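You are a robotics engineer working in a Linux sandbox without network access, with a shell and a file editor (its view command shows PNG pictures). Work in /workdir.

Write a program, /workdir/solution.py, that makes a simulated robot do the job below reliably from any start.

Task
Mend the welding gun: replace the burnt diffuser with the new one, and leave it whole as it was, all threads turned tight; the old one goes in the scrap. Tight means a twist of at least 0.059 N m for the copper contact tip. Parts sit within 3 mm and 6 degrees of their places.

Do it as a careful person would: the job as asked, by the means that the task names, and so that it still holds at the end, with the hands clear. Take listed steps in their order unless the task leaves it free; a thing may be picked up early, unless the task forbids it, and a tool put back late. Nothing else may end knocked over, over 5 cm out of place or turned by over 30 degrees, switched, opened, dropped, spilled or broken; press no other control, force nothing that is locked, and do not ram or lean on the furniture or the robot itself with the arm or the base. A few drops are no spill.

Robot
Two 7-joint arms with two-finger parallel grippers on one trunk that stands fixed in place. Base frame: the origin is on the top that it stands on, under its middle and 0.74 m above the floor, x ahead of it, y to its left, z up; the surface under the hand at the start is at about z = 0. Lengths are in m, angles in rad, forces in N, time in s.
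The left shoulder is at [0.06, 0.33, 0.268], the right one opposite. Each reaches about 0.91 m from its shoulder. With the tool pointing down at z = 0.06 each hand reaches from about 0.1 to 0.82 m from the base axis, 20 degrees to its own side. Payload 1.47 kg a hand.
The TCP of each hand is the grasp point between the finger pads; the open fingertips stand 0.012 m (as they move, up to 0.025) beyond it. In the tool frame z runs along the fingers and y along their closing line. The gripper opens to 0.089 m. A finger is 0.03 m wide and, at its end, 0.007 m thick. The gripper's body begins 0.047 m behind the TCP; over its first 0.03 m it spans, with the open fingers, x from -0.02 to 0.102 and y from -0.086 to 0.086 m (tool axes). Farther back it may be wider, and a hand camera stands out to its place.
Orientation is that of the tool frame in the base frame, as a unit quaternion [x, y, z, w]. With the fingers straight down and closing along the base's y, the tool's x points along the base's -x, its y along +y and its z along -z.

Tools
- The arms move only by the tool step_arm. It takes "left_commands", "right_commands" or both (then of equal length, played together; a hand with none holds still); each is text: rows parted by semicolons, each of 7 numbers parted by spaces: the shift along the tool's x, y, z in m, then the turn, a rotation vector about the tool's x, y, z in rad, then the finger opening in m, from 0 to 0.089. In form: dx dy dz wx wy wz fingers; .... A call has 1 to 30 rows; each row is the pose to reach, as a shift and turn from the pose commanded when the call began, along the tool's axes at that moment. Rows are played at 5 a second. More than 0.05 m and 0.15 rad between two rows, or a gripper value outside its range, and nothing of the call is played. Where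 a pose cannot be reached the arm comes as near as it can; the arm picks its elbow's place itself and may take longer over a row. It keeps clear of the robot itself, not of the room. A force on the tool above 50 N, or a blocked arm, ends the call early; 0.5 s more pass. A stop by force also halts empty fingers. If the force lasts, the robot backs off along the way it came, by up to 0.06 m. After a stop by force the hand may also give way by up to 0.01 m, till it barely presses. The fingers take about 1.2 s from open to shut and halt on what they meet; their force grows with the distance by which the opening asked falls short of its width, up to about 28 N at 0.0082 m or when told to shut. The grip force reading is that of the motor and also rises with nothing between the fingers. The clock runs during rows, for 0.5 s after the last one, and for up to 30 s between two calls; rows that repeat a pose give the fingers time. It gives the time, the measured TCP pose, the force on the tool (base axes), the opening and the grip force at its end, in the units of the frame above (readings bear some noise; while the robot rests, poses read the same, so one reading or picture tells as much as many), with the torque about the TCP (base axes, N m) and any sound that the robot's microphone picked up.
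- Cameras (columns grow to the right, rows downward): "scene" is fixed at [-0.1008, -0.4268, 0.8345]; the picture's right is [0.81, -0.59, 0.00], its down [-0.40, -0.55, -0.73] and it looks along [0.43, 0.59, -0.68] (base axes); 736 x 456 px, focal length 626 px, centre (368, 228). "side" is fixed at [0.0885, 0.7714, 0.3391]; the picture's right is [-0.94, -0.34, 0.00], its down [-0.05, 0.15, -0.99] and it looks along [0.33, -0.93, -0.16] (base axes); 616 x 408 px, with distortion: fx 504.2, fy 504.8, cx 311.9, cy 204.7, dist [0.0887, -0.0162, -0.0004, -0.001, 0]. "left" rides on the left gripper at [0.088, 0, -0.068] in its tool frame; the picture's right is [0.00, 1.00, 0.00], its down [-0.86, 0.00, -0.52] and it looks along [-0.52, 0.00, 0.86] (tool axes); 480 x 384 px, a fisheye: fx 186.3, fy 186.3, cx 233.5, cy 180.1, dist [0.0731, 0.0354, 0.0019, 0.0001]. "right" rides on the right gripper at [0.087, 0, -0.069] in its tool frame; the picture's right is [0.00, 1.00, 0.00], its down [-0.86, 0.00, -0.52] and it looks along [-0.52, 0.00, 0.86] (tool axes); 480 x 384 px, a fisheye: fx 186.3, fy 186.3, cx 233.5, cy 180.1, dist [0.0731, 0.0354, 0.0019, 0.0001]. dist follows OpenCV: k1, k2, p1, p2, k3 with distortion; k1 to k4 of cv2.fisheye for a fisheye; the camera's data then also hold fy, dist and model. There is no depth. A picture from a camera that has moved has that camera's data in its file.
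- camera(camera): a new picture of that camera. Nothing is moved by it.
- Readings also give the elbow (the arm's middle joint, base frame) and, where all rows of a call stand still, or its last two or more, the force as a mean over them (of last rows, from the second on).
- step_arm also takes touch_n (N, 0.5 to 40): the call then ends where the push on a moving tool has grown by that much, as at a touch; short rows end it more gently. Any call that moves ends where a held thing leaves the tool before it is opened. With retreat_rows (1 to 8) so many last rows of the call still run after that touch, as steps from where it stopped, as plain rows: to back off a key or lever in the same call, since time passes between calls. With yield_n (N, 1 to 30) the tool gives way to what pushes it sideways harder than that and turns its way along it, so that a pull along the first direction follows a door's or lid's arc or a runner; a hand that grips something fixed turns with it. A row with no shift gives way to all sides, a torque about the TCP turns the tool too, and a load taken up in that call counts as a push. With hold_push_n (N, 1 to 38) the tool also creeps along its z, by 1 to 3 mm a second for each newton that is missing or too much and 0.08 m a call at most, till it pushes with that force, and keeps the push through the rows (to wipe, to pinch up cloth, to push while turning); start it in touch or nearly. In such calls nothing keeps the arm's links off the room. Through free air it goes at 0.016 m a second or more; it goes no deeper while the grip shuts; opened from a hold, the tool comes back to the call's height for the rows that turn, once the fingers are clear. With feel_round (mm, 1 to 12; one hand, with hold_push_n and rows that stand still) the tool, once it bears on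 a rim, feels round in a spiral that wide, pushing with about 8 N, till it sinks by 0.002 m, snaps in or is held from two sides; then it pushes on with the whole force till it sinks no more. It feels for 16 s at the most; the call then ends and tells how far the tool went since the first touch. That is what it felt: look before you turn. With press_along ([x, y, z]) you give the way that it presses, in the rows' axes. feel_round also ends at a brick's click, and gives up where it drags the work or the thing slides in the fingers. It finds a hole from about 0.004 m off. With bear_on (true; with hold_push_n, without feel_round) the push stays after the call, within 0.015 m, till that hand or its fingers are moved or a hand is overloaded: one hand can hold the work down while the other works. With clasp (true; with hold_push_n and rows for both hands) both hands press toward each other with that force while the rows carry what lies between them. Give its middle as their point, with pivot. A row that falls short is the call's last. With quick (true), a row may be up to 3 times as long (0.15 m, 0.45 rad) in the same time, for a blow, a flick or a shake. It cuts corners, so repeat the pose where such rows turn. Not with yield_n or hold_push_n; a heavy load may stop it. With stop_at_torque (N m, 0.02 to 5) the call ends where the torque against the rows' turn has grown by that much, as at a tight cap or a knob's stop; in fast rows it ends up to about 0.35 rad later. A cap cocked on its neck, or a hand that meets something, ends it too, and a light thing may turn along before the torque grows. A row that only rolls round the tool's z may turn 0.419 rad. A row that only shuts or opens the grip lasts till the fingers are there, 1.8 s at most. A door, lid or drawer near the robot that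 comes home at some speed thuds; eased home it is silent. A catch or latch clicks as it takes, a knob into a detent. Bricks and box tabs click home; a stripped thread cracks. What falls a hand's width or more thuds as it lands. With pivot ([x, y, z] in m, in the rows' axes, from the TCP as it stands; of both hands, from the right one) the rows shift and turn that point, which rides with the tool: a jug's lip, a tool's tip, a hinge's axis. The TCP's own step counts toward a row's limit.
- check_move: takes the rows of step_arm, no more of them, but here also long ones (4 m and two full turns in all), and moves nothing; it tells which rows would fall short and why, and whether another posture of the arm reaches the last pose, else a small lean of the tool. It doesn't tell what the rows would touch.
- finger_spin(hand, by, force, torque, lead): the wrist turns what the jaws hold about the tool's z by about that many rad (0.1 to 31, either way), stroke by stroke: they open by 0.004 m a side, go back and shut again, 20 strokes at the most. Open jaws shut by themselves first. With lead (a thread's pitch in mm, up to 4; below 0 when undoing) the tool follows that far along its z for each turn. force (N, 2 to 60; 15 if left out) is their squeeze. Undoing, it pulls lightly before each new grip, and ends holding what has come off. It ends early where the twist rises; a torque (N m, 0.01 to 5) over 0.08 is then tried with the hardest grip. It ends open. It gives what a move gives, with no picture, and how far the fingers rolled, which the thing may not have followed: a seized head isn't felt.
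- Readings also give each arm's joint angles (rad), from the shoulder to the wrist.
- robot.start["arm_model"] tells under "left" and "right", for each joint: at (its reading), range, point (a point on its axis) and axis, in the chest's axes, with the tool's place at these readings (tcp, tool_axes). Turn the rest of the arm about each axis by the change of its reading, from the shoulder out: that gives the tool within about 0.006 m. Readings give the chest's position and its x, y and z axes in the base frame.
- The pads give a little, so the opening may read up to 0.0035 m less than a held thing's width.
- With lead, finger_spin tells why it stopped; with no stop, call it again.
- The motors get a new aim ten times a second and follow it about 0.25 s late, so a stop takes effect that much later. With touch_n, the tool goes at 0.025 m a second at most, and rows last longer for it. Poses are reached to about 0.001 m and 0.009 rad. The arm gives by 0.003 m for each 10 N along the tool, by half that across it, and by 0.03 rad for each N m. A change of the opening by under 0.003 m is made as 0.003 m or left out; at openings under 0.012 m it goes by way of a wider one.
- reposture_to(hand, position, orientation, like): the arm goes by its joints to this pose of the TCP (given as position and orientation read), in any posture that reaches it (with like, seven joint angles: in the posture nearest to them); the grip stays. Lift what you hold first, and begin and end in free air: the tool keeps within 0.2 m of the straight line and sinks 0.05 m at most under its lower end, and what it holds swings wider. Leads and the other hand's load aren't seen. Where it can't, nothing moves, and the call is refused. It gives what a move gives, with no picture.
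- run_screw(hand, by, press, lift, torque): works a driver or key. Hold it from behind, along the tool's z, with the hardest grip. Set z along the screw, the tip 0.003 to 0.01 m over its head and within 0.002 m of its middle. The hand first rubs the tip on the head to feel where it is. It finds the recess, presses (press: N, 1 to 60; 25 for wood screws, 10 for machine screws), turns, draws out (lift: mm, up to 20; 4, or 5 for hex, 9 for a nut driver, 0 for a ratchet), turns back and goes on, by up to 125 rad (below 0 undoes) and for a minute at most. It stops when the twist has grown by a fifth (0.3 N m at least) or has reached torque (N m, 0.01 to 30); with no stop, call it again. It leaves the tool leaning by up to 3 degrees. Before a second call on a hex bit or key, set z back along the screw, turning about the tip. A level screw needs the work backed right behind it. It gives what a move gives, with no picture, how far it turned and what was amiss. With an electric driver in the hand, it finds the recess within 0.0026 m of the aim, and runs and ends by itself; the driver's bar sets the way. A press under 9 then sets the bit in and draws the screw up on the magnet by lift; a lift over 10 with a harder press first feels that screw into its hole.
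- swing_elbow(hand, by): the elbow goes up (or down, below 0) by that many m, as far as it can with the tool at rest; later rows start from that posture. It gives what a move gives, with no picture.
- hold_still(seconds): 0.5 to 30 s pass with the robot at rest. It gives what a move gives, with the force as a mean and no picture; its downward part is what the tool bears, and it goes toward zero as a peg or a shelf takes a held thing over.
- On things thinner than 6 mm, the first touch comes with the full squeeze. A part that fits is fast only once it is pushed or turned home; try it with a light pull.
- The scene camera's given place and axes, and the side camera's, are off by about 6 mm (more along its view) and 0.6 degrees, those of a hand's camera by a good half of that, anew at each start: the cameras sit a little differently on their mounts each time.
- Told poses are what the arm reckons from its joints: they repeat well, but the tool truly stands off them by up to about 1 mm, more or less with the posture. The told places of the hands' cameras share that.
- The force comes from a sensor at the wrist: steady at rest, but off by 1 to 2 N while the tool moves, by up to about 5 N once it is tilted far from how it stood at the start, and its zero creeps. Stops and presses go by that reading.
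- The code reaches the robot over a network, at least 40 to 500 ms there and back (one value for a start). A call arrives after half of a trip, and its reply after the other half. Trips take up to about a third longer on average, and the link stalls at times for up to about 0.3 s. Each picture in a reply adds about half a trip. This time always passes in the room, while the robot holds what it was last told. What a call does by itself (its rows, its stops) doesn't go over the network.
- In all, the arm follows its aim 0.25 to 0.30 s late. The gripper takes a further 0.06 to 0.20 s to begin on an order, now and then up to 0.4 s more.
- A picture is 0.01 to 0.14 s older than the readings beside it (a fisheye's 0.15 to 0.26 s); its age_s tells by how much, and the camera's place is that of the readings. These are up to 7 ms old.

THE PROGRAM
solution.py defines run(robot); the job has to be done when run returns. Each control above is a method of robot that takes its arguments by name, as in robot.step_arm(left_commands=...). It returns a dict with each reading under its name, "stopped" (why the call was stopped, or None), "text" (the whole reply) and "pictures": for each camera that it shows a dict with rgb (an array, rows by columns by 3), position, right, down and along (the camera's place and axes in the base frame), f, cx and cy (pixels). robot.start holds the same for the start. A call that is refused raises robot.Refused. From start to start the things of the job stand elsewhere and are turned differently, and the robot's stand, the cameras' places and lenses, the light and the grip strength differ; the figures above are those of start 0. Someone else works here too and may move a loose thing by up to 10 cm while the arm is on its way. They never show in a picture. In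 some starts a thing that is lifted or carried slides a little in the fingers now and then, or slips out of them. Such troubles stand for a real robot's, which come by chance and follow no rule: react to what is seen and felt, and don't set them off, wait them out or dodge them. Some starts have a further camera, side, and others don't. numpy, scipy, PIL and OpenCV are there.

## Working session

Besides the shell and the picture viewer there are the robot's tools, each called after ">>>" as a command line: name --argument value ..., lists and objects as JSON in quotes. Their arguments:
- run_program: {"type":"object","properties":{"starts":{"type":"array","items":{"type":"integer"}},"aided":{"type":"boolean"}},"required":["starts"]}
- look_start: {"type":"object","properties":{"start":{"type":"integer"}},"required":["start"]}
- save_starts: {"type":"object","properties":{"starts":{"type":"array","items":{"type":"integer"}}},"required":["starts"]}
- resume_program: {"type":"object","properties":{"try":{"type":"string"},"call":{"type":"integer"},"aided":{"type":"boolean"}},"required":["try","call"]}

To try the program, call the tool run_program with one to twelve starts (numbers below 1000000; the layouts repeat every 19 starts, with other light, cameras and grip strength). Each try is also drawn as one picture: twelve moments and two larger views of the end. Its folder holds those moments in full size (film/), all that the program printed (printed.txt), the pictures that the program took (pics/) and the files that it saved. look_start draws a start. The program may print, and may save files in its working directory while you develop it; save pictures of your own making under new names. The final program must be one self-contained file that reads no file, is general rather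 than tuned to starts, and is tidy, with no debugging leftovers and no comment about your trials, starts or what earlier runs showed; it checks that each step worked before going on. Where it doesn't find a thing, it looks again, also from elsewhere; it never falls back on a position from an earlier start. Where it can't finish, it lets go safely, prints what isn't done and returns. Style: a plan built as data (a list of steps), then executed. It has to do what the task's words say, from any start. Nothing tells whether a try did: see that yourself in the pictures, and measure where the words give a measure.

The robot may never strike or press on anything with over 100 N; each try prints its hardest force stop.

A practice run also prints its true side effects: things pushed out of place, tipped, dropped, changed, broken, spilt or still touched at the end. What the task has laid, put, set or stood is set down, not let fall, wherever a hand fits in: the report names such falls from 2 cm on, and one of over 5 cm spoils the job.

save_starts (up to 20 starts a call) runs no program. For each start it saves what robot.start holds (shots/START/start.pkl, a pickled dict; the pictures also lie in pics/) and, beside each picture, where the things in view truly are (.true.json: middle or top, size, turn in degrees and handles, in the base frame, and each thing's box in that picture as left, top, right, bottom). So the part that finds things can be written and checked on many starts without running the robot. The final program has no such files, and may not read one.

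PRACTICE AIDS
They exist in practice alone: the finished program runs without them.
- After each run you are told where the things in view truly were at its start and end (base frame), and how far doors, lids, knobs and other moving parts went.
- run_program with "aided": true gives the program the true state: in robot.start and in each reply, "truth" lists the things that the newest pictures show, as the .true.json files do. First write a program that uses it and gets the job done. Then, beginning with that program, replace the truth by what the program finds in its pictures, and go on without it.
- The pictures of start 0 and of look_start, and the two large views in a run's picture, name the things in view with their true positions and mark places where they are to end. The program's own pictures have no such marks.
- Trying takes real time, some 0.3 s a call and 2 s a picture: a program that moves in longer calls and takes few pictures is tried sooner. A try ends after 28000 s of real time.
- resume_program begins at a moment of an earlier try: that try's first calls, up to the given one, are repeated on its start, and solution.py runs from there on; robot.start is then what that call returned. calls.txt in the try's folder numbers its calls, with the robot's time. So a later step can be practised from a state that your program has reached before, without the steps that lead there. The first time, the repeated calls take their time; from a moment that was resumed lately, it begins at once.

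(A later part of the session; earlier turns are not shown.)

>>> run_program --starts '[80,81,82,83,84,85]' --aided true

```text
start 80: the program ran to its end; ended at 1237 s after 756 calls; force stops 0; side effects: none; picture: runs/038_start80/film.png
truly, at the start (base frame, m): new diffuser middle [0.351, -0.089, 0.01], turned -155.0 degrees; copper contact tip middle [0.275, -0.05, 0.146], turned -90.0 degrees; gas nozzle middle [0.275, -0.05, 0.134], turned -90.0 degrees; scrap top [0.236, 0.117, 0.004], turned 151.0 degrees; leaflet middle [0.576, -0.048, 0.133], turned -93.0 degrees; tip rest middle [0.38, -0.2, 0.009], turned -90.0 degrees
truly, at the end (base frame, m): new diffuser middle [0.275, -0.05, 0.124], turned -115.0 degrees; gas nozzle middle [0.275, -0.05, 0.135], turned -37.0 degrees; burnt diffuser middle [0.235, 0.116, 0.014], turned -45.0 degrees; scrap top [0.236, 0.117, 0.004], turned 151.0 degrees; tip rest middle [0.38, -0.2, 0.009], turned -90.0 degrees
While trying to unscrew the contact tip and stand it in its rest: the contact tip slipped out of the fingers.
While trying to unscrew the contact tip and stand it in its rest: the fingers missed the contact tip.
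While trying to unscrew the contact tip and stand it in its rest: the fingers missed the contact tip.
While trying to unscrew the contact tip and stand it in its rest: the fingers missed the contact tip.
While trying to slip the new diffuser on: the new diffuser slipped out of the fingers.
While trying to slip the new diffuser on: the new diffuser is not on the gun.
The gun is mended.

start 81: the program ran to its end; ended at 1842 s after 989 calls; force stops 0; side effects: none; picture: runs/038_start81/film.png
truly, at the start (base frame, m): new diffuser middle [0.146, -0.022, 0.01], turned -135.0 degrees; copper contact tip middle [0.175, -0.1, 0.146], turned -90.0 degrees; gas nozzle middle [0.175, -0.1, 0.134], turned -90.0 degrees; scrap top [0.263, -0.073, 0.004], turned -44.0 degrees; leaflet middle [0.52, -0.133, 0.133], turned -87.0 degrees; scrap tray middle [0.263, -0.073, 0.013], turned -44.0 degrees; tip rest middle [0.28, -0.25, 0.009], turned -90.0 degrees
truly, at the end (base frame, m): new diffuser middle [0.175, -0.1, 0.124], turned -46.0 degrees; gas nozzle middle [0.175, -0.1, 0.134], turned -43.0 degrees; burnt diffuser middle [0.26, -0.073, 0.014], turned 106.0 degrees; scrap top [0.263, -0.073, 0.004], turned -44.0 degrees; tip rest middle [0.281, -0.249, 0.009], turned -90.0 degrees; welding wire carton middle [0.54, -0.56, 0.03], turned -94.0 degrees; tip dip tin middle [0.56, 0.3, 0.028], turned -78.0 degrees; leaflet middle [0.52, -0.133, 0.133], turned -87.0 degrees
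While trying to unscrew the contact tip and stand it in its rest: the contact tip slipped out of the fingers.
While trying to unscrew the contact tip and stand it in its rest: the contact tip slipped out of the fingers.
While trying to unscrew the contact tip and stand it in its rest: the contact tip slipped out of the fingers.
While trying to unscrew the contact tip and stand it in its rest: the fingers missed the contact tip.
While trying to unscrew the contact tip and stand it in its rest: the fingers missed the contact tip.
While trying to slip the new diffuser on: the new diffuser slipped out of the fingers.
While trying to slip the new diffuser on: the new diffuser is not on the gun.
The gun is mended.

start 82: the program ran to its end; ended at 1155 s after 734 calls; force stops 0; side effects: none; picture: runs/038_start82/film.png
truly, at the start (base frame, m): new diffuser middle [0.421, -0.037, 0.01], turned -26.0 degrees; copper contact tip middle [0.275, -0.05, 0.146], turned -90.0 degrees; gas nozzle middle [0.275, -0.05, 0.134], turned -90.0 degrees; scrap top [0.218, 0.147, 0.004], turned 173.0 degrees; tip rest middle [0.38, -0.2, 0.009], turned -90.0 degrees; leaflet middle [0.573, -0.038, 0.133], turned -97.0 degrees; scrap tray middle [0.218, 0.147, 0.013], turned 173.0 degrees
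truly, at the end (base frame, m): new diffuser middle [0.421, -0.037, 0.01], turned -26.0 degrees; copper contact tip middle [0.32, -0.241, 0.012], turned 99.0 degrees; gas nozzle middle [0.169, -0.001, 0.036], turned -89.0 degrees; burnt diffuser middle [0.275, -0.05, 0.124], turned -90.0 degrees; scrap top [0.218, 0.147, 0.004], turned 173.0 degrees; tip rest middle [0.38, -0.2, 0.009], turned -90.0 degrees
While trying to unscrew the contact tip and stand it in its rest: the contact tip slipped out of the fingers.
While trying to unscrew the contact tip and stand it in its rest: the fingers missed the contact tip.
While trying to unscrew the contact tip and stand it in its rest: the right hand met something on its way down.
While trying to unscrew the contact tip and stand it in its rest: the right hand met something on its way down.
While trying to unscrew the contact tip and stand it in its rest: the contact tip is not to be seen.
While trying to unscrew the contact tip and stand it in its rest: the left hand met something on its way down.
While trying to unscrew the contact tip and stand it in its rest: the contact tip is not to be seen.
While trying to unscrew the contact tip and stand it in its rest: the contact tip is not to be seen.
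Not done: unscrew the contact tip and stand it in its rest; lift the burnt diffuser off and put it in the scrap; slip the new diffuser on; screw the contact tip in tight; push the gas nozzle home; draw the hands clear.

start 83: the program ran to its end; ended at 1139 s after 706 calls; force stops 0; side effects: none; picture: runs/038_start83/film.png
truly, at the start (base frame, m): new diffuser middle [0.162, -0.053, 0.01], turned 119.0 degrees; copper contact tip middle [0.225, -0.1, 0.146], turned -90.0 degrees; gas nozzle middle [0.225, -0.1, 0.134], turned -90.0 degrees; scrap top [0.284, 0.053, 0.004], turned 100.0 degrees; leaflet middle [0.506, -0.032, 0.133], turned -91.0 degrees; tip rest middle [0.33, -0.25, 0.009], turned -90.0 degrees; scrap tray middle [0.284, 0.053, 0.013], turned 100.0 degrees
truly, at the end (base frame, m): new diffuser middle [0.225, -0.1, 0.124], turned 14.0 degrees; copper contact tip middle [0.225, -0.1, 0.146], turned -98.0 degrees; gas nozzle middle [0.225, -0.1, 0.134], turned -103.0 degrees; burnt diffuser middle [0.289, 0.054, 0.014], turned -44.0 degrees; scrap top [0.284, 0.053, 0.004], turned 100.0 degrees; tip rest middle [0.328, -0.252, 0.009], turned -91.0 degrees; welding wire carton middle [0.59, -0.56, 0.03], turned -94.0 degrees
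While trying to unscrew the contact tip and stand it in its rest: the contact tip slipped out of the fingers.
While trying to slip the new diffuser on: the new diffuser slipped out of the fingers.
The gun is mended.

start 84: the program ran to its end; ended at 1072 s after 687 calls; force stops 0; side effects: none; picture: runs/038_start84/film.png
truly, at the start (base frame, m): new diffuser middle [0.306, 0.154, 0.01], turned -134.0 degrees; copper contact tip middle [0.225, 0.0, 0.146], turned -90.0 degrees; gas nozzle middle [0.225, 0.0, 0.134], turned -90.0 degrees; scrap top [0.212, 0.108, 0.004], turned -89.0 degrees; leaflet middle [0.524, -0.104, 0.133], turned -84.0 degrees; tip rest middle [0.33, -0.15, 0.009], turned -90.0 degrees
truly, at the end (base frame, m): new diffuser middle [0.225, 0.0, 0.124], turned 45.0 degrees; gas nozzle middle [0.225, 0.0, 0.134], turned -72.0 degrees; burnt diffuser middle [0.211, 0.109, 0.014], turned -52.0 degrees; scrap top [0.212, 0.108, 0.004], turned -89.0 degrees; welding wire carton middle [0.59, -0.46, 0.03], turned -94.0 degrees; tip dip tin middle [0.61, 0.4, 0.028], turned -78.0 degrees; tip rest middle [0.33, -0.15, 0.009], turned -90.0 degrees
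While trying to unscrew the contact tip and stand it in its rest: the contact tip slipped out of the fingers.
While trying to unscrew the contact tip and stand it in its rest: the contact tip is not on the gun.
While trying to unscrew the contact tip and stand it in its rest: the fingers missed the contact tip.
While trying to unscrew the contact tip and stand it in its rest: the hand cannot get at the tip rest.
While trying to unscrew the contact tip and stand it in its rest: the tip rest is not where it was.
While trying to slip the new diffuser on: the new diffuser slipped out of the fingers.
The gun is mended.

start 85: the program ran to its end; ended at 1071 s after 690 calls; force stops 0; side effects: none; picture: runs/038_start85/film.png
truly, at the start (base frame, m): new diffuser middle [0.164, 0.067, 0.01], turned -38.0 degrees; copper contact tip middle [0.225, 0.0, 0.146], turned -90.0 degrees; gas nozzle middle [0.225, 0.0, 0.134], turned -90.0 degrees; scrap top [0.235, 0.25, 0.004], turned -90.0 degrees; leaflet middle [0.548, -0.075, 0.133], turned -78.0 degrees; tip rest middle [0.33, -0.15, 0.009], turned -90.0 degrees; scrap tray middle [0.235, 0.25, 0.013], turned -90.0 degrees
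truly, at the end (base frame, m): new diffuser middle [0.164, 0.067, 0.01], turned -38.0 degrees; copper contact tip middle [0.303, -0.107, 0.007], turned 149.0 degrees; gas nozzle middle [0.31, 0.061, 0.036], turned -15.0 degrees; burnt diffuser middle [0.225, 0.0, 0.124], turned -90.0 degrees; scrap top [0.235, 0.25, 0.004], turned -90.0 degrees; scrap tray middle [0.235, 0.25, 0.013], turned -90.0 degrees; welding wire carton middle [0.59, -0.46, 0.03], turned -94.0 degrees; tip dip tin middle [0.61, 0.4, 0.028], turned -78.0 degrees; tip rest middle [0.331, -0.155, 0.009], turned -88.0 degrees
While trying to unscrew the contact tip and stand it in its rest: the contact tip slipped out of the fingers.
While trying to unscrew the contact tip and stand it in its rest: neither hand can get at the contact tip.
While trying to unscrew the contact tip and stand it in its rest: the fingers missed the contact tip.
While trying to unscrew the contact tip and stand it in its rest: neither hand can get at the contact tip.
While trying to unscrew the contact tip and stand it in its rest: neither hand can get at the contact tip.
While trying to unscrew the contact tip and stand it in its rest: the fingers missed the contact tip.
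While trying to unscrew the contact tip and stand it in its rest: the left hand met something on its way down.
While trying to unscrew the contact tip and stand it in its rest: the contact tip is not to be seen.
Not done: unscrew the contact tip and stand it in its rest; lift the burnt diffuser off and put it in the scrap; slip the new diffuser on; screw the contact tip in tight; push the gas nozzle home; draw the hands clear.
```

```bash
cd /workdir; python3 dev/sumry.py 038 o | cut -c1-1400; for s in 80 82; do echo == $s; grep -v -E 'no reach|reposture|agreed' runs/038_start$s/log.txt | grep -A48 'SABOTAGE contact' | cut -c1-230; done
```

```text
80(L4) 169.4 169.3 LOST c |noz |tip !! [contact tip slip] LOST c o.81 o.48 LYING NOPOSE0 NOPOSE0 |tip LOST c o.9 o.38 LYING L-35 [fingers missed contact tip] LOST c o.9 o.44 LYING L-35 [fingers missed contact tip] LOST c o.9 o.41 LYING L-35 [fingers missed contact tip] LOST c o.31 o.22 c o.93 o.43 LYING L-35 |tip L62 s0.4/1 |old |dif !! [new diffuser slip] 134.5 [new diffuser is not on gun] LOST c |dif s0.4/0 134.2 |tip f0 s0.7/0 T4.45/0.29 165.8 |noz 170.4
81(L5) 169.3 169.6 LOST c |noz |tip !! [contact tip slip] LOST c o.93 o.64 LYING NOPOSE0 NOPOSE0 |tip [contact tip slip] LOST c o.92 o.36 LYING NOPOSE2 NOPOSE2 |tip LOST c o.9 o.55 LYING NOPOSE2 L-35 |tip L62 f0 [contact tip slip] LOST c o.92 o.43 LYING NOPOSE0 NOPOSE0 |tip LOST c o.93 o.48 LYING L-35 [fingers missed contact tip] LOST c o.93 o.51 LYING L-35 [fingers missed contact tip] LOST c o.94 o.53 LYING L-35 |tip L62 s0.4/0 |old LOST c |dif !! [new diffuser slip] 134.1 [new diffuser is not on gun] LOST c o.0 LYING NOPOSE0 L-35 |dif L55 |dif s0.5/0 134.1 |tip s0.4/0 T1.04/0.01 T1.04/0.01 T1.04/0.01 T1.05/0.01 T1.05/0.01 T1.05/0.02 T4.73/0.29 165.7 |noz 170.7 170.1
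82(L6) 169.1 170.0 LOST c |noz |tip !! [contact tip slip] LOST c o.77 o.68 c o.19 o.22 LYING NOPOSE0 NOPOSE0 L-32 [fingers missed contact tip] LOST c o.86 o.66 LYING NOPOSE0 NOPOSE0 [right hand met something on its way down] LOST c o.83 o.56 LYING NOPOSE0 NOPOSE0 [right hand met something on its way down] LOST c o.29 o.23 c o.39 o.3 c o.05 o.03 c o.09 o.08 [contact tip is not to be seen] LOST c o.38 o.42 c o.64 o.43 c o.38 o.19 c o.06 o.08 LYING L55 [left hand met something on its way down] LOST c o.25 o.28 c o.26 o.09 c o.2 o.21 c o.1 o.08 [contact tip is not to be seen] LOST c o.16 o.2 c o.37 o.29 c o.39 o.29 c o.06 o.07 [contact tip is not to be seen]
83(L7) 169.5 169.6 LOST c |noz |tip !! [contact tip slip] LOST c o.93 o.49 LYING NOPOSE0 NOPOSE0 |tip LOST c o.92 o.68 LYING NOPOSE1 NOPOSE2 |tip LOST c o.92 o.58 LYING NOPOSE2 L55 |tip L-42 f0 s2.2/-0 |old !! [new diffuser slip] LOST c |dif f0 s1.3/-0 133.9 |tip f0 s0.7/0 T4.36/0.20 165.7 |noz 170.2
84(L8) 169.3 169.8 LOST c |noz st8 |tip !! [contact tip slip] [contact tip is not on gun] LOST c o.9 o.47 LYING NOPOSE0 NOPOSE0 |tip LOST c o.88 o.32 LYING L-35 [fingers missed contact tip] LOST c o.88 o.32 LYING L-35 |tip NOPOSE0 [hand cannot get at tip rest] |tip [tip rest is not where it was] |tip L62 |old !! [new diffuser slip] LOST c |dif f0 s0.9/-1 134.2 |tip f0 s1.0/1 T4.31/0.01 T4.31/0.28 165.9 |noz 170.5 170.3
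85(L9) 171.0 169.6 LOST c |noz st8 |tip !! [contact tip slip] LOST c o.89 o.41 LYING NOPOSE0 NOPOSE0 NOPOSE0 NOPOSE0 [neither hand can get at contact tip] LOST c o.91 o.41 LYING NOPOSE0 NOPOSE0 L54 [fingers missed contact tip] LOST c o.86 o.59 LYING NOPOSE0 NOPOSE0 NOPOSE0 NOPOSE0 [neither hand can get at contact tip] LOST c o.87 o.57 LYING NOPOSE0 NOPOSE0 NOPOSE0 NOPOSE0 [neither hand can get at contact tip] LOST c o.59 o.39 c o.37 o.24 c o.15 o.08 c o.17 o.14 LYING NOPOSE0 NOPOSE0 [fingers missed contact tip] LOST c o.28 o.19 c o.57 o.4 c o.06 o.05 c o.37 o.44 LYING NOPOSE2 NOPOSE2 [left hand met something on its way down] LOST c o.35 o.28 c o.12 o.03 c o.17 o.12 c o.27 o.28 [contact tip is not to be seen]
== 80
SABOTAGE contact tip [ 0.3802 -0.2001  0.27  ] [ 0.38 -0.2   0.19] 0 3
    right 401.4 [ 0.3796 -0.2     0.1902] 0.0 [ 0.  -0.1  0.2] thud 
TROUBLE the contact tip slipped out of the fingers
STEP unscrew the contact tip and stand it in its rest
bring contact tip LOST None t 402.8
         TRUE copper contact tip [0.36, -0.235, 0.025] 100 167.0
   candidate [ 0.364 -0.234  0.012] 3.033541056513786
   pose right 63 (array([ 0.364, -0.234,  0.11 ]), np.float64(4.71238898038469), 0.0, 0.089, np.float64(-5.787547711380087)) 0.02495294466491668
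         TRUE welding wire carton [0.64, -0.51, 0.03] 0 -94.0
   pose right 33 (array([ 0.364, -0.234,  0.11 ]), np.float64(3.141592653589793), 0.0, 0.089, np.float64(-5.721460183660255)) 0.05361910310268065
      outline contact tip True [ 0.3597 -0.2347  0.025 ] [-0.1041 -0.9873 -0.1197] 0.81
      outline contact tip False [ 0.3628 -0.2263  0.03  ] [0. 0. 1.] 0.48
bring contact tip LYING [ 0.3618 -0.215   0.0274] t 453.3
   pose right 0 None None
   pose left 0 None None
   pose right 562 (array([ 0.3597, -0.2347,  0.045 ]), np.float64(3.0365926535897927), 0.0, np.float64(0.054), np.float64(-0.6947499999999994)) 0.004999999999999997
   width contact tip 0.04
bring contact tip HELD None t 469.2
   pose right 10 (array([ 0.15 , -0.02 ,  0.027]), np.float64(3.4033920413889427), 0.0, 0.057, np.float64(-1.9816600306100425)) 0.03529379731897977
    right 482.6 [ 0.1495 -0.0196  0.0277] 0.04 [0.2 0.2 0.6] None stopped in row 19 (right hand): the force on the tool changed by as mu
bring contact tip LOST None t 485.5
         TRUE copper contact tip [0.151, -0.02, 0.007] 98 -170.0
   candidate [ 0.154 -0.012  0.012] 2.7987775459885595
   pose left 59 (array([ 0.154, -0.012,  0.11 ]), np.float64(3.141592653589793), 0.0, 0.089, np.float64(-5.8)) 0.04504035703793243
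   pose left 29 (array([ 0.154, -0.012,  0.11 ]), np.float64(1.5707963267948966), 0.0, 0.089, np.float64(-5.721460183660255)) 0.025729703940421587
      outline contact tip True [ 0.1503 -0.0203  0.007 ] [ 0.2329 -0.9651 -0.1197] 0.9
      outline contact tip False [ 0.15   -0.0179  0.02  ] [0. 0. 1.] 0.38
bring contact tip LYING [ 0.1456 -0.001   0.0094] t 549.5
   pose left 1 (array([ 0.1549, -0.0394,  0.0311]), np.float64(1.8075957145940456), np.float64(-0.6108652381980153), 0.03, np.float64(-1.9881600306100427)) 0.031237318961178095
   width contact tip 0.0092
TROUBLE the fingers missed the contact tip
STEP unscrew the contact tip and stand it in its rest
bring contact tip LOST None t 561.9
         TRUE copper contact tip [0.15, -0.02, 0.007] 98 -173.0
   candidate [ 0.154 -0.012  0.012] 1.7302604368329046
   pose left 59 (array([ 0.154, -0.012,  0.11 ]), np.float64(3.141592653589793), 0.0, 0.089, np.float64(-5.8)) 0.04504035703793243
   pose left 29 (array([ 0.154, -0.012,  0.11 ]), np.float64(1.5707963267948966), 0.0, 0.089, np.float64(-5.721460183660255)) 0.025729703940421587
      outline contact tip True [ 0.1502 -0.0204  0.007 ] [ 0.1795 -0.9764 -0.1197] 0.9
      outline contact tip False [ 0.1496 -0.0177  0.02  ] [0. 0. 1.] 0.44
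bring contact tip LYING [ 0.1466 -0.0009  0.0094] t 622.2
   pose left 1 (array([ 0.1538, -0.0398,  0.0311]), np.float64(1.7525957145940454), np.float64(-0.6108652381980153), 0.03, np.float64(-1.9909100306100425)) 0.03627055533670046
   width contact tip 0.0092
TROUBLE the fingers missed the contact tip
STEP unscrew the contact tip and stand it in its rest
bring contact tip LOST None t 634.8
   candidate [ 0.154 -0.014  0.012] 1.027762878656387
   pose left 59 (array([ 0.154, -0.014,  0.11 ]), np.float64(3.141592653589793), 0.0, 0.089, np.float64(-5.8)) 0.04449254897563616
   pose left 29 (array([ 0.154, -0.014,  0.11 ]), np.float64(1.5707963267948966), 0.0, 0.089, np.float64(-5.721460183660255)) 0.02433562946778139
      outline contact tip True [ 0.1495 -0.0208  0.007 ] [ 0.2039 -0.9717 -0.1197] 0.9
== 82
SABOTAGE contact tip [ 0.378  -0.199   0.2702] [ 0.38  -0.222  0.27 ] 4 7
    right 396.1 [ 0.38   -0.2218  0.2701] 0.0 [ 0.  -0.1 -0.1] thud 
TROUBLE the contact tip slipped out of the fingers
STEP unscrew the contact tip and stand it in its rest
bring contact tip LOST None t 397.5
         TRUE copper contact tip [0.321, -0.244, 0.013] 120 90.0
   candidate [ 0.324 -0.242  0.012] 2.578156581521034
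   pose right 63 (array([ 0.324, -0.242,  0.11 ]), np.float64(2.6179938779914944), 0.0, 0.089, np.float64(-5.682827956260427)) 0.021
   pose right 33 (array([ 0.324, -0.242,  0.11 ]), np.float64(4.1887902047863905), 0.0, 0.089, np.float64(-5.189803103147824)) 0.014683429194875698
      outline contact tip True [ 0.32   -0.2426  0.007 ] [ 0.9873 -0.1041 -0.1197] 0.77
      outline contact tip False [ 0.3193 -0.2442  0.02  ] [0. 0. 1.] 0.68
   candidate [0.192 0.002 0.012] 1.0336518313735723
   pose right 59 (array([0.192, 0.002, 0.11 ]), np.float64(3.6651914291880923), 0.0, 0.089, np.float64(-5.073820061220086)) 0.013000000000000015
   pose right 30 (array([0.192, 0.002, 0.11 ]), np.float64(2.0943951023931953), 0.0, 0.089, np.float64(-3.4822582647689964)) 0.013000000000000008
      outline contact tip True [0.1697 0.0074 0.007 ] [-0.9814 -0.1501 -0.1197] 0.19
      outline contact tip False [0.1763 0.0116 0.02  ] [0. 0. 1.] 0.22
bring contact tip LYING [ 0.3003 -0.2405  0.0094] t 473.4
   pose right 0 None None
   pose left 0 None None
   pose right 6 (array([ 0.3362, -0.2443,  0.0347]), np.float64(3.036592653589793), -0.55, np.float64(0.028000000000000004), np.float64(0.4413003779812441)) 0.0035580949957858612
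   width contact tip 0.0
TROUBLE the fingers missed the contact tip
STEP unscrew the contact tip and stand it in its rest
bring contact tip LOST None t 491.0
         TRUE copper contact tip [0.32, -0.241, 0.012] 117 99.0
         TRUE tip dip tin [0.66, 0.35, 0.028] 0 -78.0
   candidate [ 0.314 -0.238  0.012] 2.341037081480026
   pose right 63 (array([ 0.314, -0.238,  0.11 ]), np.float64(2.6179938779914944), 0.0, 0.089, np.float64(-5.682827956260427)) 0.021
   pose right 33 (array([ 0.314, -0.238,  0.11 ]), np.float64(4.1887902047863905), 0.0, 0.089, np.float64(-4.586317920950361)) 0.011147857852835284
      outline contact tip True [ 0.3199 -0.2407  0.013 ] [ 0.9896 -0.0793 -0.1197] 0.86
      outline contact tip False [ 0.3153 -0.2408  0.026 ] [0. 0. 1.] 0.66
bring contact tip LYING [ 0.3001 -0.2391  0.0154] t 555.5
   pose right 0 None None
   pose left 0 None None
   pose right 36 (array([ 0.3199, -0.2407,  0.033 ]), np.float64(3.061592653589793), 0.0, np.float64(0.028000000000000004), np.float64(-0.8436401224401703)) 0.0020000000000000044
    right 569.1 [ 0.3196 -0.2412  0.0378] 0.0281 [-0.2  0.   1.2] None stopped in row 11 (right hand): the force on the tool changed by as mu
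TROUBLE the right hand met something on its way down
STEP unscrew the contact tip and stand it in its rest
bring contact tip LOST None t 569.1
   candidate [ 0.326 -0.238  0.012] 0.8561566575765609
   pose right 63 (array([ 0.326, -0.238,  0.11 ]), np.float64(2.6179938779914944), 0.0, 0.089, np.float64(-5.682827956260427)) 0.021
   pose right 33 (array([ 0.326, -0.238,  0.11 ]), np.float64(4.71238898038469), 0.0, 0.089, np.float64(-5.509768822775783)) 0.021
      outline contact tip True [ 0.3196 -0.2409  0.013 ] [ 0.9916 -0.0496 -0.1197] 0.83
      outline contact tip False [ 0.3138 -0.2401  0.026 ] [0. 0. 1.] 0.56
bring contact tip LYING [ 0.2998 -0.2399  0.0154] t 631.5
   pose right 0 None None
   pose left 0 None None
   pose right 32 (array([ 0.3196, -0.2409,  0.033 ]), np.float64(3.0915926535897933), 0.0, np.float64(0.028000000000000004), np.float64(-0.8189601836602567)) 0.0020000000000000183
    right 645.9 [ 0.32   -0.2409  0.0378] 0.0281 [ 0.2 -0.2  1.2] None stopped in row 11 (right hand): the force on the tool changed by as mu
```

```bash
cd /workdir; for s in 85 84 81; do echo == $s; grep -v -E 'no reach|reposture|agreed|candidate|STEP|bore|dip tin|carton|0.11 ?\]\), ' runs/038_start$s/log.txt | grep -A52 'SABOTAGE contact' | sed 's/np.float64//g' | cut -c1-200; done
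```

```text
== 85
SABOTAGE contact tip [ 0.2253 -0.0005  0.2699] [ 0.33 -0.15  0.27] 1 6
    left 391.4 [ 0.3297 -0.1499  0.2694] 0.0 [0.  0.6 0.3] thud 
TROUBLE the contact tip slipped out of the fingers
bring contact tip LOST None t 392.9
         TRUE copper contact tip [0.307, -0.101, 0.007] 97 152.0
         TRUE tip rest [0.331, -0.151, 0.009] 0 -91.0
      outline contact tip True [ 0.3077 -0.1016  0.007 ] [-0.5429 -0.8312 -0.1197] 0.89
      outline contact tip False [ 0.2968 -0.1105  0.02  ] [0. 0. 1.] 0.41
bring contact tip LYING [ 0.3186 -0.085   0.0094] t 455.8
   pose left 0 None None
   pose right 0 None None
   pose left 0 None None
   pose right 0 None None
TROUBLE neither hand can get at the contact tip
bring contact tip LOST None t 455.8
      outline contact tip True [ 0.3078 -0.1017  0.007 ] [-0.5429 -0.8312 -0.1197] 0.91
      outline contact tip False [ 0.3231 -0.1002  0.02  ] [0. 0. 1.] 0.41
bring contact tip LYING [ 0.3187 -0.0851  0.0094] t 525.1
   pose left 0 None None
   pose right 0 None None
   pose left 1 (array([ 0.3229, -0.0786,  0.0322]), (0.9921975511965972), 0.95, (0.020000000000000004), (1.337254437076356)) 0.0023617550170355922
   width contact tip 0.0
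TROUBLE the fingers missed the contact tip
bring contact tip LOST None t 542.2
         TRUE copper contact tip [0.303, -0.107, 0.007] 90 149.0
         TRUE tip rest [0.331, -0.155, 0.009] 0 -88.0
   pose left 36 (array([ 0.296, -0.116,  0.16 ]), (1.5707963267948966), 0.0, 0.089, (-4.721460183660255)) 0.055
      outline contact tip True [ 0.3031 -0.1084  0.007 ] [-0.5635 -0.8174 -0.1197] 0.86
      outline contact tip False [ 0.3013 -0.1171  0.02  ] [0. 0. 1.] 0.59
bring contact tip LYING [ 0.3144 -0.0921  0.0094] t 600.1
   pose left 0 None None
   pose right 0 None None
   pose left 0 None None
   pose right 0 None None
TROUBLE neither hand can get at the contact tip
bring contact tip LOST None t 600.1
   pose left 36 (array([ 0.296, -0.116,  0.16 ]), (1.5707963267948966), 0.0, 0.089, (-4.721460183660255)) 0.055
      outline contact tip True [ 0.3027 -0.1083  0.007 ] [-0.5429 -0.8312 -0.1197] 0.87
      outline contact tip False [ 0.3009 -0.1178  0.02  ] [0. 0. 1.] 0.57
bring contact tip LYING [ 0.3136 -0.0917  0.0094] t 671.0
   pose left 0 None None
   pose right 0 None None
   pose left 0 None None
   pose right 0 None None
TROUBLE neither hand can get at the contact tip
bring contact tip LOST None t 671.0
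      outline contact tip True [ 0.3137 -0.1098  0.025 ] [-0.6461 -0.7538 -0.1197] 0.59
      outline contact tip False [ 0.3182 -0.1062  0.02  ] [0. 0. 1.] 0.39
      outline contact tip True [ 0.355 -0.158  0.007] [-0.2039  0.9717 -0.1197] 0.37
      outline contact tip False [ 0.3472 -0.1785  0.03  ] [0. 0. 1.] 0.24
      outline contact tip True [ 0.5563 -0.4278  0.007 ] [-0.0546 -0.9913 -0.1197] 0.15
      outline contact tip False [ 0.5292 -0.3785  0.02  ] [0. 0. 1.] 0.08
      outline contact tip True [0.2622 0.1741 0.007 ] [-0.9838  0.1336 -0.1197] 0.17
== 84
SABOTAGE contact tip [0.2245 0.0002 0.1861] [0.2245 0.0002 0.27  ] 2 3
    left 368.7 [0.224  0.0005 0.2699] 0.0 [ 0.  -0.1 -0.3] thud 
TROUBLE the contact tip slipped out of the fingers
bring contact tip ON_GUN None t 370.1
   width contact tip 0.0
TROUBLE the contact tip is not on the gun
bring contact tip LOST None t 383.2
         TRUE copper contact tip [0.325, -0.069, 0.007] 97 87.0
         TRUE burnt diffuser [0.225, 0.0, 0.124] 0 -90.0
      outline contact tip True [ 0.3251 -0.0702  0.007 ] [ 0.9848 -0.1256 -0.1197] 0.9
      outline contact tip False [ 0.336  -0.0709  0.02  ] [0. 0. 1.] 0.47
bring contact tip LYING [ 0.3054 -0.0677  0.0094] t 434.6
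   pose left 0 None None
   pose right 0 None None
   pose left 347 (array([ 0.3251, -0.0702,  0.027 ]), (3.0147932657906438), 0.0, (0.028000000000000004), (-1.0616316396271688)) 0.004338314865769564
   width contact tip 0.0163
bring contact tip HELD None t 451.8
   pose left 4 (array([0.33 , 0.02 , 0.027]), (2.0943951023931953), 0.0, 0.033299999999999996, (-1.9539800918301276)) 0.03025844664933429
    left 462.4 [0.3306 0.0198 0.0266] 0.0163 [ 0.   0.  -0.1] None stopped in row 19 (left hand): the force on the tool changed by as muc
bring contact tip LOST None t 465.2
         TRUE copper contact tip [0.331, 0.02, 0.007] 98 34.0
      outline contact tip True [0.33   0.0189 0.007 ] [ 0.4964 -0.8598 -0.1197] 0.88
      outline contact tip False [0.3271 0.0224 0.02  ] [0. 0. 1.] 0.32
bring contact tip LYING [0.3201 0.0361 0.0094] t 516.6
    left 528.3 [0.3399 0.0018 0.0306] 0.0 [ 0.  -0.1 -0.3] None stopped in row 2 (left hand): the held thing left the tool; the comman
   width contact tip 0.0
TROUBLE the fingers missed the contact tip
bring contact tip LOST None t 529.7
         TRUE copper contact tip [0.326, 0.03, 0.007] 98 36.0
      outline contact tip True [0.3255 0.0292 0.007 ] [ 0.4964 -0.8598 -0.1197] 0.88
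      outline contact tip False [0.3229 0.0342 0.02  ] [0. 0. 1.] 0.32
bring contact tip LYING [0.3156 0.0464 0.0094] t 586.4
   width contact tip 0.0096
bring contact tip HELD None t 599.0
   pose left 42 (array([ 0.329, -0.15 ,  0.19 ]), (2.0943951023931953), 0.0, 0.0096, (-0.10000000000000006)) 0.10698705749880905
         TRUE copper contact tip [0.328, -0.148, 0.159] 62 15.0
   again Spot(middle=array([ 0.329, -0.15 ,  0.   ]), heading=(1.6124389058934852)) Spot(middle=array([ 0.164, -0.44 ,  0.   ]), heading=(0.0))
   pose left 28 (array([ 0.329, -0.15 ,  0.19 ]), (1.0471975511965976), 0.0, 0.0096, (-0.04764012244017021)) 0.10824176385548559
         TRUE copper contact tip [0.331, -0.148, 0.159] 62 -45.0
   again Spot(middle=array([ 0.329, -0.15 ,  0.   ]), heading=(1.6124389058934852)) Spot(middle=array([ 0.328, -0.15 ,  0.   ]), heading=(-1.5707963267948966))
   pose left 0 None None
TROUBLE the hand cannot get at the tip rest
bring contact tip HELD None t 610.8
   pose left 42 (array([ 0.328, -0.15 ,  0.19 ]), (1.0471975511965976), 0.0, 0.0096, (-0.10000000000000009)) 0.10764582368978161
         TRUE copper contact tip [0.33, -0.148, 0.159] 62 -45.0
   again Spot(middle=array([ 0.328, -0.15 ,  0.   ]), heading=(-1.5707963267948966)) Spot(middle=array([ 0.564, -0.44 ,  0.   ]), heading=(3.141592653589793))
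   pose left 28 (array([ 0.328, -0.15 ,  0.19 ]), (2.0943951023931953), 0.0, 0.0096, (-0.04764012244017021)) 0.10638408897743268
         TRUE copper contact tip [0.327, -0.148, 0.159] 62 15.0
   again Spot(middle=array([ 0.328, -0.15 ,  0.   ]), heading=(-1.5707963267948966)) Spot(middle=array([ 0.154, -0.44 ,  0.   ]), heading=(0.0))
         TRUE copper contact tip [0.329, 0.423, 0.328] 62 -29.0
         TRUE copper contact tip [0.263, 0.1, 0.269] 62 -105.0
         TRUE copper contact tip [0.278, 0.16, 0.269] 62 74.0
TROUBLE the tip rest is not where it was
== 81
SABOTAGE contact tip [ 0.2791 -0.2482  0.27  ] [ 0.279 -0.248  0.19 ] 2 3
    right 474.1 [ 0.2789 -0.2486  0.1901] 0.0 [ 0.3 -0.5 -0.2] thud 
TROUBLE the contact tip slipped out of the fingers
bring contact tip LOST None t 475.8
         TRUE copper contact tip [0.211, -0.27, 0.013] 97 -66.0
         TRUE burnt diffuser [0.175, -0.1, 0.124] 0 -90.0
   pose right 27 (array([ 0.208, -0.264,  0.16 ]), (4.1887902047863905), 0.0, 0.089, (-3.7396474391451737)) 0.054999999999999986
      outline contact tip True [ 0.2096 -0.2691  0.013 ] [ 0.4261 -0.8967 -0.1197] 0.93
      outline contact tip False [ 0.2185 -0.276   0.02  ] [0. 0. 1.] 0.64
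bring contact tip LYING [ 0.2011 -0.2512  0.0154] t 544.4
   pose right 0 None None
   pose left 0 None None
   pose right 4 (array([ 0.2206, -0.27  ,  0.033 ]), (3.061592653589793), 0.0, (0.055641016151377544), (0.8553979832364877)) 0.0020000000000000044
   width contact tip 0.0324
bring contact tip HELD None t 562.0
   pose right 12 (array([0.281, 0.1  , 0.027]), (3.141592653589793), 0.0, 0.0494, (-1.996)) 0.03173823705897484
    right 573.5 [0.2792 0.0996 0.2005] 0.0 [ 0.  -0.6 -0.2] thud stopped in row 3 (right hand): the held thing left the tool; the comma
TROUBLE the contact tip slipped out of the fingers
bring contact tip LOST None t 576.1
         TRUE new diffuser [0.143, -0.023, 0.01] 0 -143.0
         TRUE copper contact tip [0.017, -0.09, 0.007] 97 40.0
      outline contact tip True [ 0.0163 -0.0903  0.007 ] [-0.6843  0.7194 -0.1197] 0.92
      outline contact tip False [ 0.0224 -0.0943  0.02  ] [0. 0. 1.] 0.36
bring contact tip LYING [ 0.03   -0.1047  0.0094] t 645.8
   pose left 2 None None
   pose right 2 None None
   pose left 964 (array([ 0.0163, -0.0903,  0.027 ]), (2.331194490192345), 0.0, (0.028), (-2.649527803210215)) 0.051241407137870704
   width contact tip 0.0164
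bring contact tip HELD None t 679.8
   pose left 9 (array([0.27 , 0.1  , 0.027]), (1.8325957145940461), 0.0, 0.0334, (-1.975070061220085)) 0.023019163326286243
    left 695.6 [0.2702 0.0997 0.0271] 0.0164 [ 0.4 -0.2  0.4] None stopped in row 19 (left hand): the force on the tool changed by as muc
bring contact tip LOST None t 698.9
         TRUE copper contact tip [0.27, 0.1, 0.007] 98 10.0
      outline contact tip True [0.2697 0.0996 0.007 ] [-0.257   0.959  -0.1197] 0.9
      outline contact tip False [0.2693 0.0935 0.02  ] [0. 0. 1.] 0.55
bring contact tip LYING [0.2748 0.0804 0.0094] t 762.6
   pose left 2 None None
   width contact tip 0.0096
bring contact tip HELD None t 786.5
   pose right 44 (array([ 0.279, -0.248,  0.19 ]), (4.974188368183839), 0.0, 0.0096, (-0.10000000000000009)) 0.10953376928763246
         TRUE copper contact tip [0.281, -0.25, 0.159] 62 32.0
   again Spot(middle=array([ 0.279, -0.248,  0.   ]), heading=(-1.6124389058934852)) Spot(middle=array([ 0.28 , -0.248,  0.   ]), heading=(1.5707963267948966))
   pose right 4 (array([ 0.2931, -0.2467,  0.0467]), (5.235987755982989), (1.0799310885968814), 0.0266, (-0.4998600472500297)) 0.006643500914229121
         TRUE copper contact tip [0.281, -0.224, 0.089] 4 59.0
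    right 808.4 [ 0.2929 -0.259   0.055 ] 0.0096 [ 0.2 -0.3  1. ] None stopped in row 17 (right hand): the force on the tool changed by as mu
    right 812.1 [ 0.2925 -0.2473  0.0542] 0.0096 [ 0.5 -0.3 -0.1] None stopped in row 4 (right hand): the force on the tool changed by as muc
   feel 0
    right 816.5 [ 0.295  -0.2482  0.0462] 0.0 [ 0.3 -0.2  0.5] None stopped in row 3 (right hand): the held thing left the tool; the comma
TROUBLE the contact tip slipped out of the fingers
bring contact tip LOST None t 818.1
         TRUE copper contact tip [0.268, -0.163, 0.007] 97 74.0
         TRUE tip rest [0.281, -0.249, 0.009] 0 -91.0
      outline contact tip True [ 0.2673 -0.164   0.007 ] [ 0.9268 -0.3561 -0.1197] 0.92
```

```bash
cd /workdir; for r in 037_start76 038_start80 038_start81 038_start83 038_start84 037_start79; do echo == $r; sed -n '/STEP push the gas/,$p' runs/$r/log.txt | grep -v -E 'reposture|bore|pose|stands|width' | awk '/strain/{n++; last=$0; next} {if(n){print "  (" n " strains) " last; n=0}; print}' | grep -A12 HELD | cut -c1-170; done
```

```text
== 037_start76
bring gas nozzle HELD None t 926.3
    left 936.9 [0.2758 0.0497 0.1953] 0.0232 [ 0.2 -0.5 -0.5] None stopped in row 27 (left hand): the force on the tool changed by as muc
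   feel 0
    left 941.7 [0.276  0.0511 0.1866] 0.0232 [ 0.2 -0.5  1. ] None stopped in row 3 (left hand): it sank and bears again, or is held from
  (10 strains)       strain [0.276  0.0504 0.1831] [-1.8  0.   7.8] -0.09
    left 957.1 [0.2758 0.0504 0.1822] 0.0232 [-0.2  1.3  7.4] snap 
  (1 strains)       strain [0.2758 0.0504 0.1822] [-0.4  1.5  8.1] -0.08
    left 971.4 [0.2756 0.0498 0.1955] 0.0 [0.1 0.1 0.9] None stopped in row 23 (left hand): the force on the tool changed by as muc
   top gas nozzle 0.17149999999999999
  (7 strains)       strain [0.2762 0.0491 0.1944] [ 0.   0.2 10.1] 0.0
    left 993.2 [0.2756 0.0497 0.1945] 0.0 [0.2 0.4 0.9] None stopped in row 23 (left hand): the force on the tool changed by as muc
   top gas nozzle 0.17049999999999998
bring gas nozzle HOME None t 993.2
== 038_start80
bring gas nozzle HELD None t 1183.2
    right 1195.8 [ 0.2745 -0.0498  0.1604] 0.026 [ 0.6  0.7 -3.1] None stopped in row 9 (right hand): the force on the tool changed by as muc
  (19 strains)       strain [ 0.275  -0.0496  0.1515] [-2.1  0.7  7. ] -0.15
    right 1217.1 [ 0.2747 -0.0496  0.1509] 0.026 [ 0.4 -1.5  7.1] snap 
  (1 strains)       strain [ 0.2747 -0.0496  0.1509] [ 0.3 -1.   7.5] -0.14
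    right 1229.9 [ 0.2757 -0.0487  0.1947] 0.0 [-0.2 -0.7  1.1] None stopped in row 23 (right hand): the force on the tool changed by as mu
   top gas nozzle 0.1704
bring gas nozzle HOME None t 1229.9
STEP draw the hands clear
== 038_start81
bring gas nozzle HELD None t 1760.0
    right 1773.5 [ 0.1743 -0.0999  0.1621] 0.026 [ 0.5 -0.3 -1.6] None stopped in row 8 (right hand): the force on the tool changed by as muc
  (20 strains)       strain [ 0.1744 -0.1004  0.1514] [-1.  -0.7  7.8] -0.14
    right 1800.2 [ 0.1743 -0.1004  0.1509] 0.026 [-0.7 -0.9  6.2] snap 
  (1 strains)       strain [ 0.1743 -0.1004  0.1509] [-1.1 -0.7  7.7] 0.05
    right 1814.5 [ 0.1749 -0.0992  0.1953] 0.0 [ 0.1 -0.5  0. ] None stopped in row 22 (right hand): the force on the tool changed by as mu
   top gas nozzle 0.1707
  (6 strains)       strain [ 0.1752 -0.0974  0.1947] [-0.6 -0.4 10.3] -0.03
    right 1833.4 [ 0.1752 -0.0993  0.1947] 0.0 [ 0.  -0.2  0.2] None stopped in row 23 (right hand): the force on the tool changed by as mu
   top gas nozzle 0.1701
bring gas nozzle HOME None t 1833.4
STEP draw the hands clear
== 038_start83
bring gas nozzle HELD None t 1073.4
    right 1088.4 [ 0.2254 -0.1     0.1641] 0.026 [-0.1  0.1 -0.3] None stopped in row 7 (right hand): the force on the tool changed by as muc
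  (26 strains)       strain [ 0.2254 -0.1007  0.1511] [-0.2  0.8  9.2] -0.12
    right 1116.3 [ 0.2253 -0.1005  0.1502] 0.026 [0.6 0.7 7.8] snap 
  (1 strains)       strain [ 0.2253 -0.1005  0.1502] [0.8 0.8 8.1] -0.07
    right 1128.8 [ 0.225  -0.0998  0.1948] 0.0 [-0.2 -0.7  1.2] None stopped in row 23 (right hand): the force on the tool changed by as mu
   top gas nozzle 0.1702
bring gas nozzle HOME None t 1128.8
STEP draw the hands clear
== 038_start84
bring gas nozzle HELD None t 1000.6
    left 1013.9 [ 0.2248 -0.0002  0.1624] 0.0256 [ 0.   0.2 -0.6] None stopped in row 8 (left hand): the force on the tool changed by as much
  (24 strains)       strain [0.2245 0.0007 0.1514] [-0.1 -0.3 10.8] 0.11
    left 1039.0 [0.2241 0.001  0.1505] 0.0256 [-0.3 -1.2  9.1] snap 
  (1 strains)       strain [0.2241 0.001  0.1505] [-0.6 -1.3 10.2] -0.1
    left 1051.2 [ 0.225  -0.0001  0.1948] 0.0 [0.  0.2 0.3] None stopped in row 23 (left hand): the force on the tool changed by as muc
   top gas nozzle 0.17049999999999998
  (4 strains)       strain [ 0.225  -0.0009  0.1946] [0.5 0.5 7.1] -0.01
    left 1064.7 [0.2248 0.0001 0.1946] 0.0 [ 0.  -0.2  0.2] None stopped in row 23 (left hand): the force on the tool changed by as muc
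   top gas nozzle 0.17029999999999998
bring gas nozzle HOME None t 1064.7
STEP draw the hands clear
== 037_start79
bring gas nozzle HELD None t 1019.3
    left 1031.8 [ 0.1751 -0.0499  0.162 ] 0.0252 [ 1.1 -0.4 -0.4] None stopped in row 8 (left hand): the force on the tool changed by as much
  (23 strains)       strain [ 0.1751 -0.0503  0.1521] [-1.   1.2 10.4] 0.06
    left 1055.0 [ 0.1752 -0.0501  0.1512] 0.0252 [0.8 0.1 8.8] snap 
  (1 strains)       strain [ 0.1752 -0.0501  0.1512] [ 0.  -0.9  8.9] 0.17
    left 1066.6 [ 0.1749 -0.0492  0.1957] 0.0 [0.6 1.  1.1] None stopped in row 22 (left hand): the force on the tool changed by as muc
   top gas nozzle 0.1713
  (19 strains)       strain [ 0.1757 -0.0505  0.1947] [-0.8  2.9 29.5] 0.02
    left 1094.6 [ 0.1751 -0.0503  0.1946] 0.0 [0.3 0.7 1.5] None stopped in row 23 (left hand): the force on the tool changed by as muc
   top gas nozzle 0.1702
bring gas nozzle HOME None t 1094.6
STEP draw the hands clear
```

```bash
cd /workdir; for n in 'new diffuser' 'contact tip'; do echo $n; grep -h "   top $n" runs/0[23]*/log.txt | awk '{printf "%.1f\n",$NF*1000}' | sort -n | uniq -c | awk '{printf "%s:%s ",$2,$1}'; echo; done; grep -h -o -E ' (snap|click|crack|thud)[a-z, ]* ' runs/03*/log.txt | sort | uniq -c | sort -rn | head -5
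```

```text
new diffuser
133.9:5 134.0:2 134.1:9 134.2:8 134.3:4 134.4:2 134.5:1 
contact tip
165.5:1 165.6:1 165.7:5 165.8:5 165.9:5 166.0:3 166.1:7 166.2:2 
     14  thud 
      8  snap 
      1  thud, thud 
      1  thud stopped in row 
```

```bash
cd /workdir; sed -n '/STEP push the gas/,$p' runs/037_start79/log.txt | grep -A22 'top gas nozzle 0.1713' | cut -c1-100; grep -B3 'top gas' runs/038_start85/log.txt | cut -c1-150; grep -h -m2 'top gas' runs/0[23]*/log.txt | awk '{printf "%.1f\n",$NF*1000}' | sort -n | uniq -c | awk '{printf "%s:%s ",$2,$1}'
```

```text
   top gas nozzle 0.1713
      strain [ 0.1749 -0.0493  0.1956] [-0.1  0.1  2. ] 0.03
      strain [ 0.175  -0.0495  0.1956] [-0.2  1.   4. ] 0.03
      strain [ 0.1754 -0.05    0.1956] [0.7 0.4 5.3] 0.02
      strain [ 0.1754 -0.0501  0.1955] [0.4 1.2 7. ] 0.02
      strain [ 0.1755 -0.0505  0.1955] [0.4 1.4 8.7] 0.02
      strain [ 0.1755 -0.0505  0.1954] [0.  0.2 9.7] 0.03
      strain [ 0.1757 -0.0508  0.1954] [-0.3  0.7 11.3] 0.02
      strain [ 0.1758 -0.0512  0.1953] [-0.3  0.9 13.1] 0.02
      strain [ 0.1759 -0.0513  0.1953] [-0.3  0.8 13. ] 0.03
      strain [ 0.1759 -0.0518  0.1952] [-0.8  0.3 14.3] 0.02
      strain [ 0.1759 -0.0518  0.1951] [-0.8  0.7 15.8] 0.02
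      strain [ 0.1759 -0.0518  0.195 ] [-1.3  1.8 18.1] 0.04
      strain [ 0.1759 -0.0517  0.195 ] [-1.6  2.9 20.1] 0.03
      strain [ 0.1759 -0.0516  0.195 ] [-0.6  2.3 21.2] 0.02
      strain [ 0.1758 -0.0516  0.195 ] [-0.9  3.3 23.2] 0.01
      strain [ 0.1758 -0.0516  0.195 ] [-1.2  4.2 25.2] 0.02
      strain [ 0.1759 -0.0512  0.1949] [-1.2  2.4 26.1] 0.02
      strain [ 0.1759 -0.0512  0.1949] [-0.4  4.4 28.5] 0.0
      strain [ 0.1757 -0.0505  0.1947] [-0.8  2.9 29.5] 0.02
    left 1094.6 [ 0.1751 -0.0503  0.1946] 0.0 [0.3 0.7 1.5] None stopped in row 23 (left hand): the 
   top gas nozzle 0.1702
bring gas nozzle HOME None t 1094.6
   width gas nozzle 0.026
   axis -5.766434465224844e-07 [-1.2  0.1  0.5]
    left 115.8 [ 0.2248 -0.0008  0.196 ] 0.0 [-0.5  0.3  1.3] None stopped in row 8 (left hand): the force on the tool changed by as much
   top gas nozzle 0.171
--
   width gas nozzle 0.026
   axis 0.0002002874904273638 [-0.3  0.5 -0.1]
    right 203.6 [ 0.2255 -0.0002  0.1946] 0.0 [-0.2  0.4  0.2] None stopped in row 8 (right hand): the force on the tool changed by as muc
   top gas nozzle 0.1696
168.4:1 168.5:1 168.6:1 168.9:1 169.0:4 169.1:8 169.2:6 169.3:10 169.4:18 169.5:18 169.6:14 169.7:4 169.8:4 169.9:6 170.0:3 170.1:1 170.7:1 171.0:1 
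```

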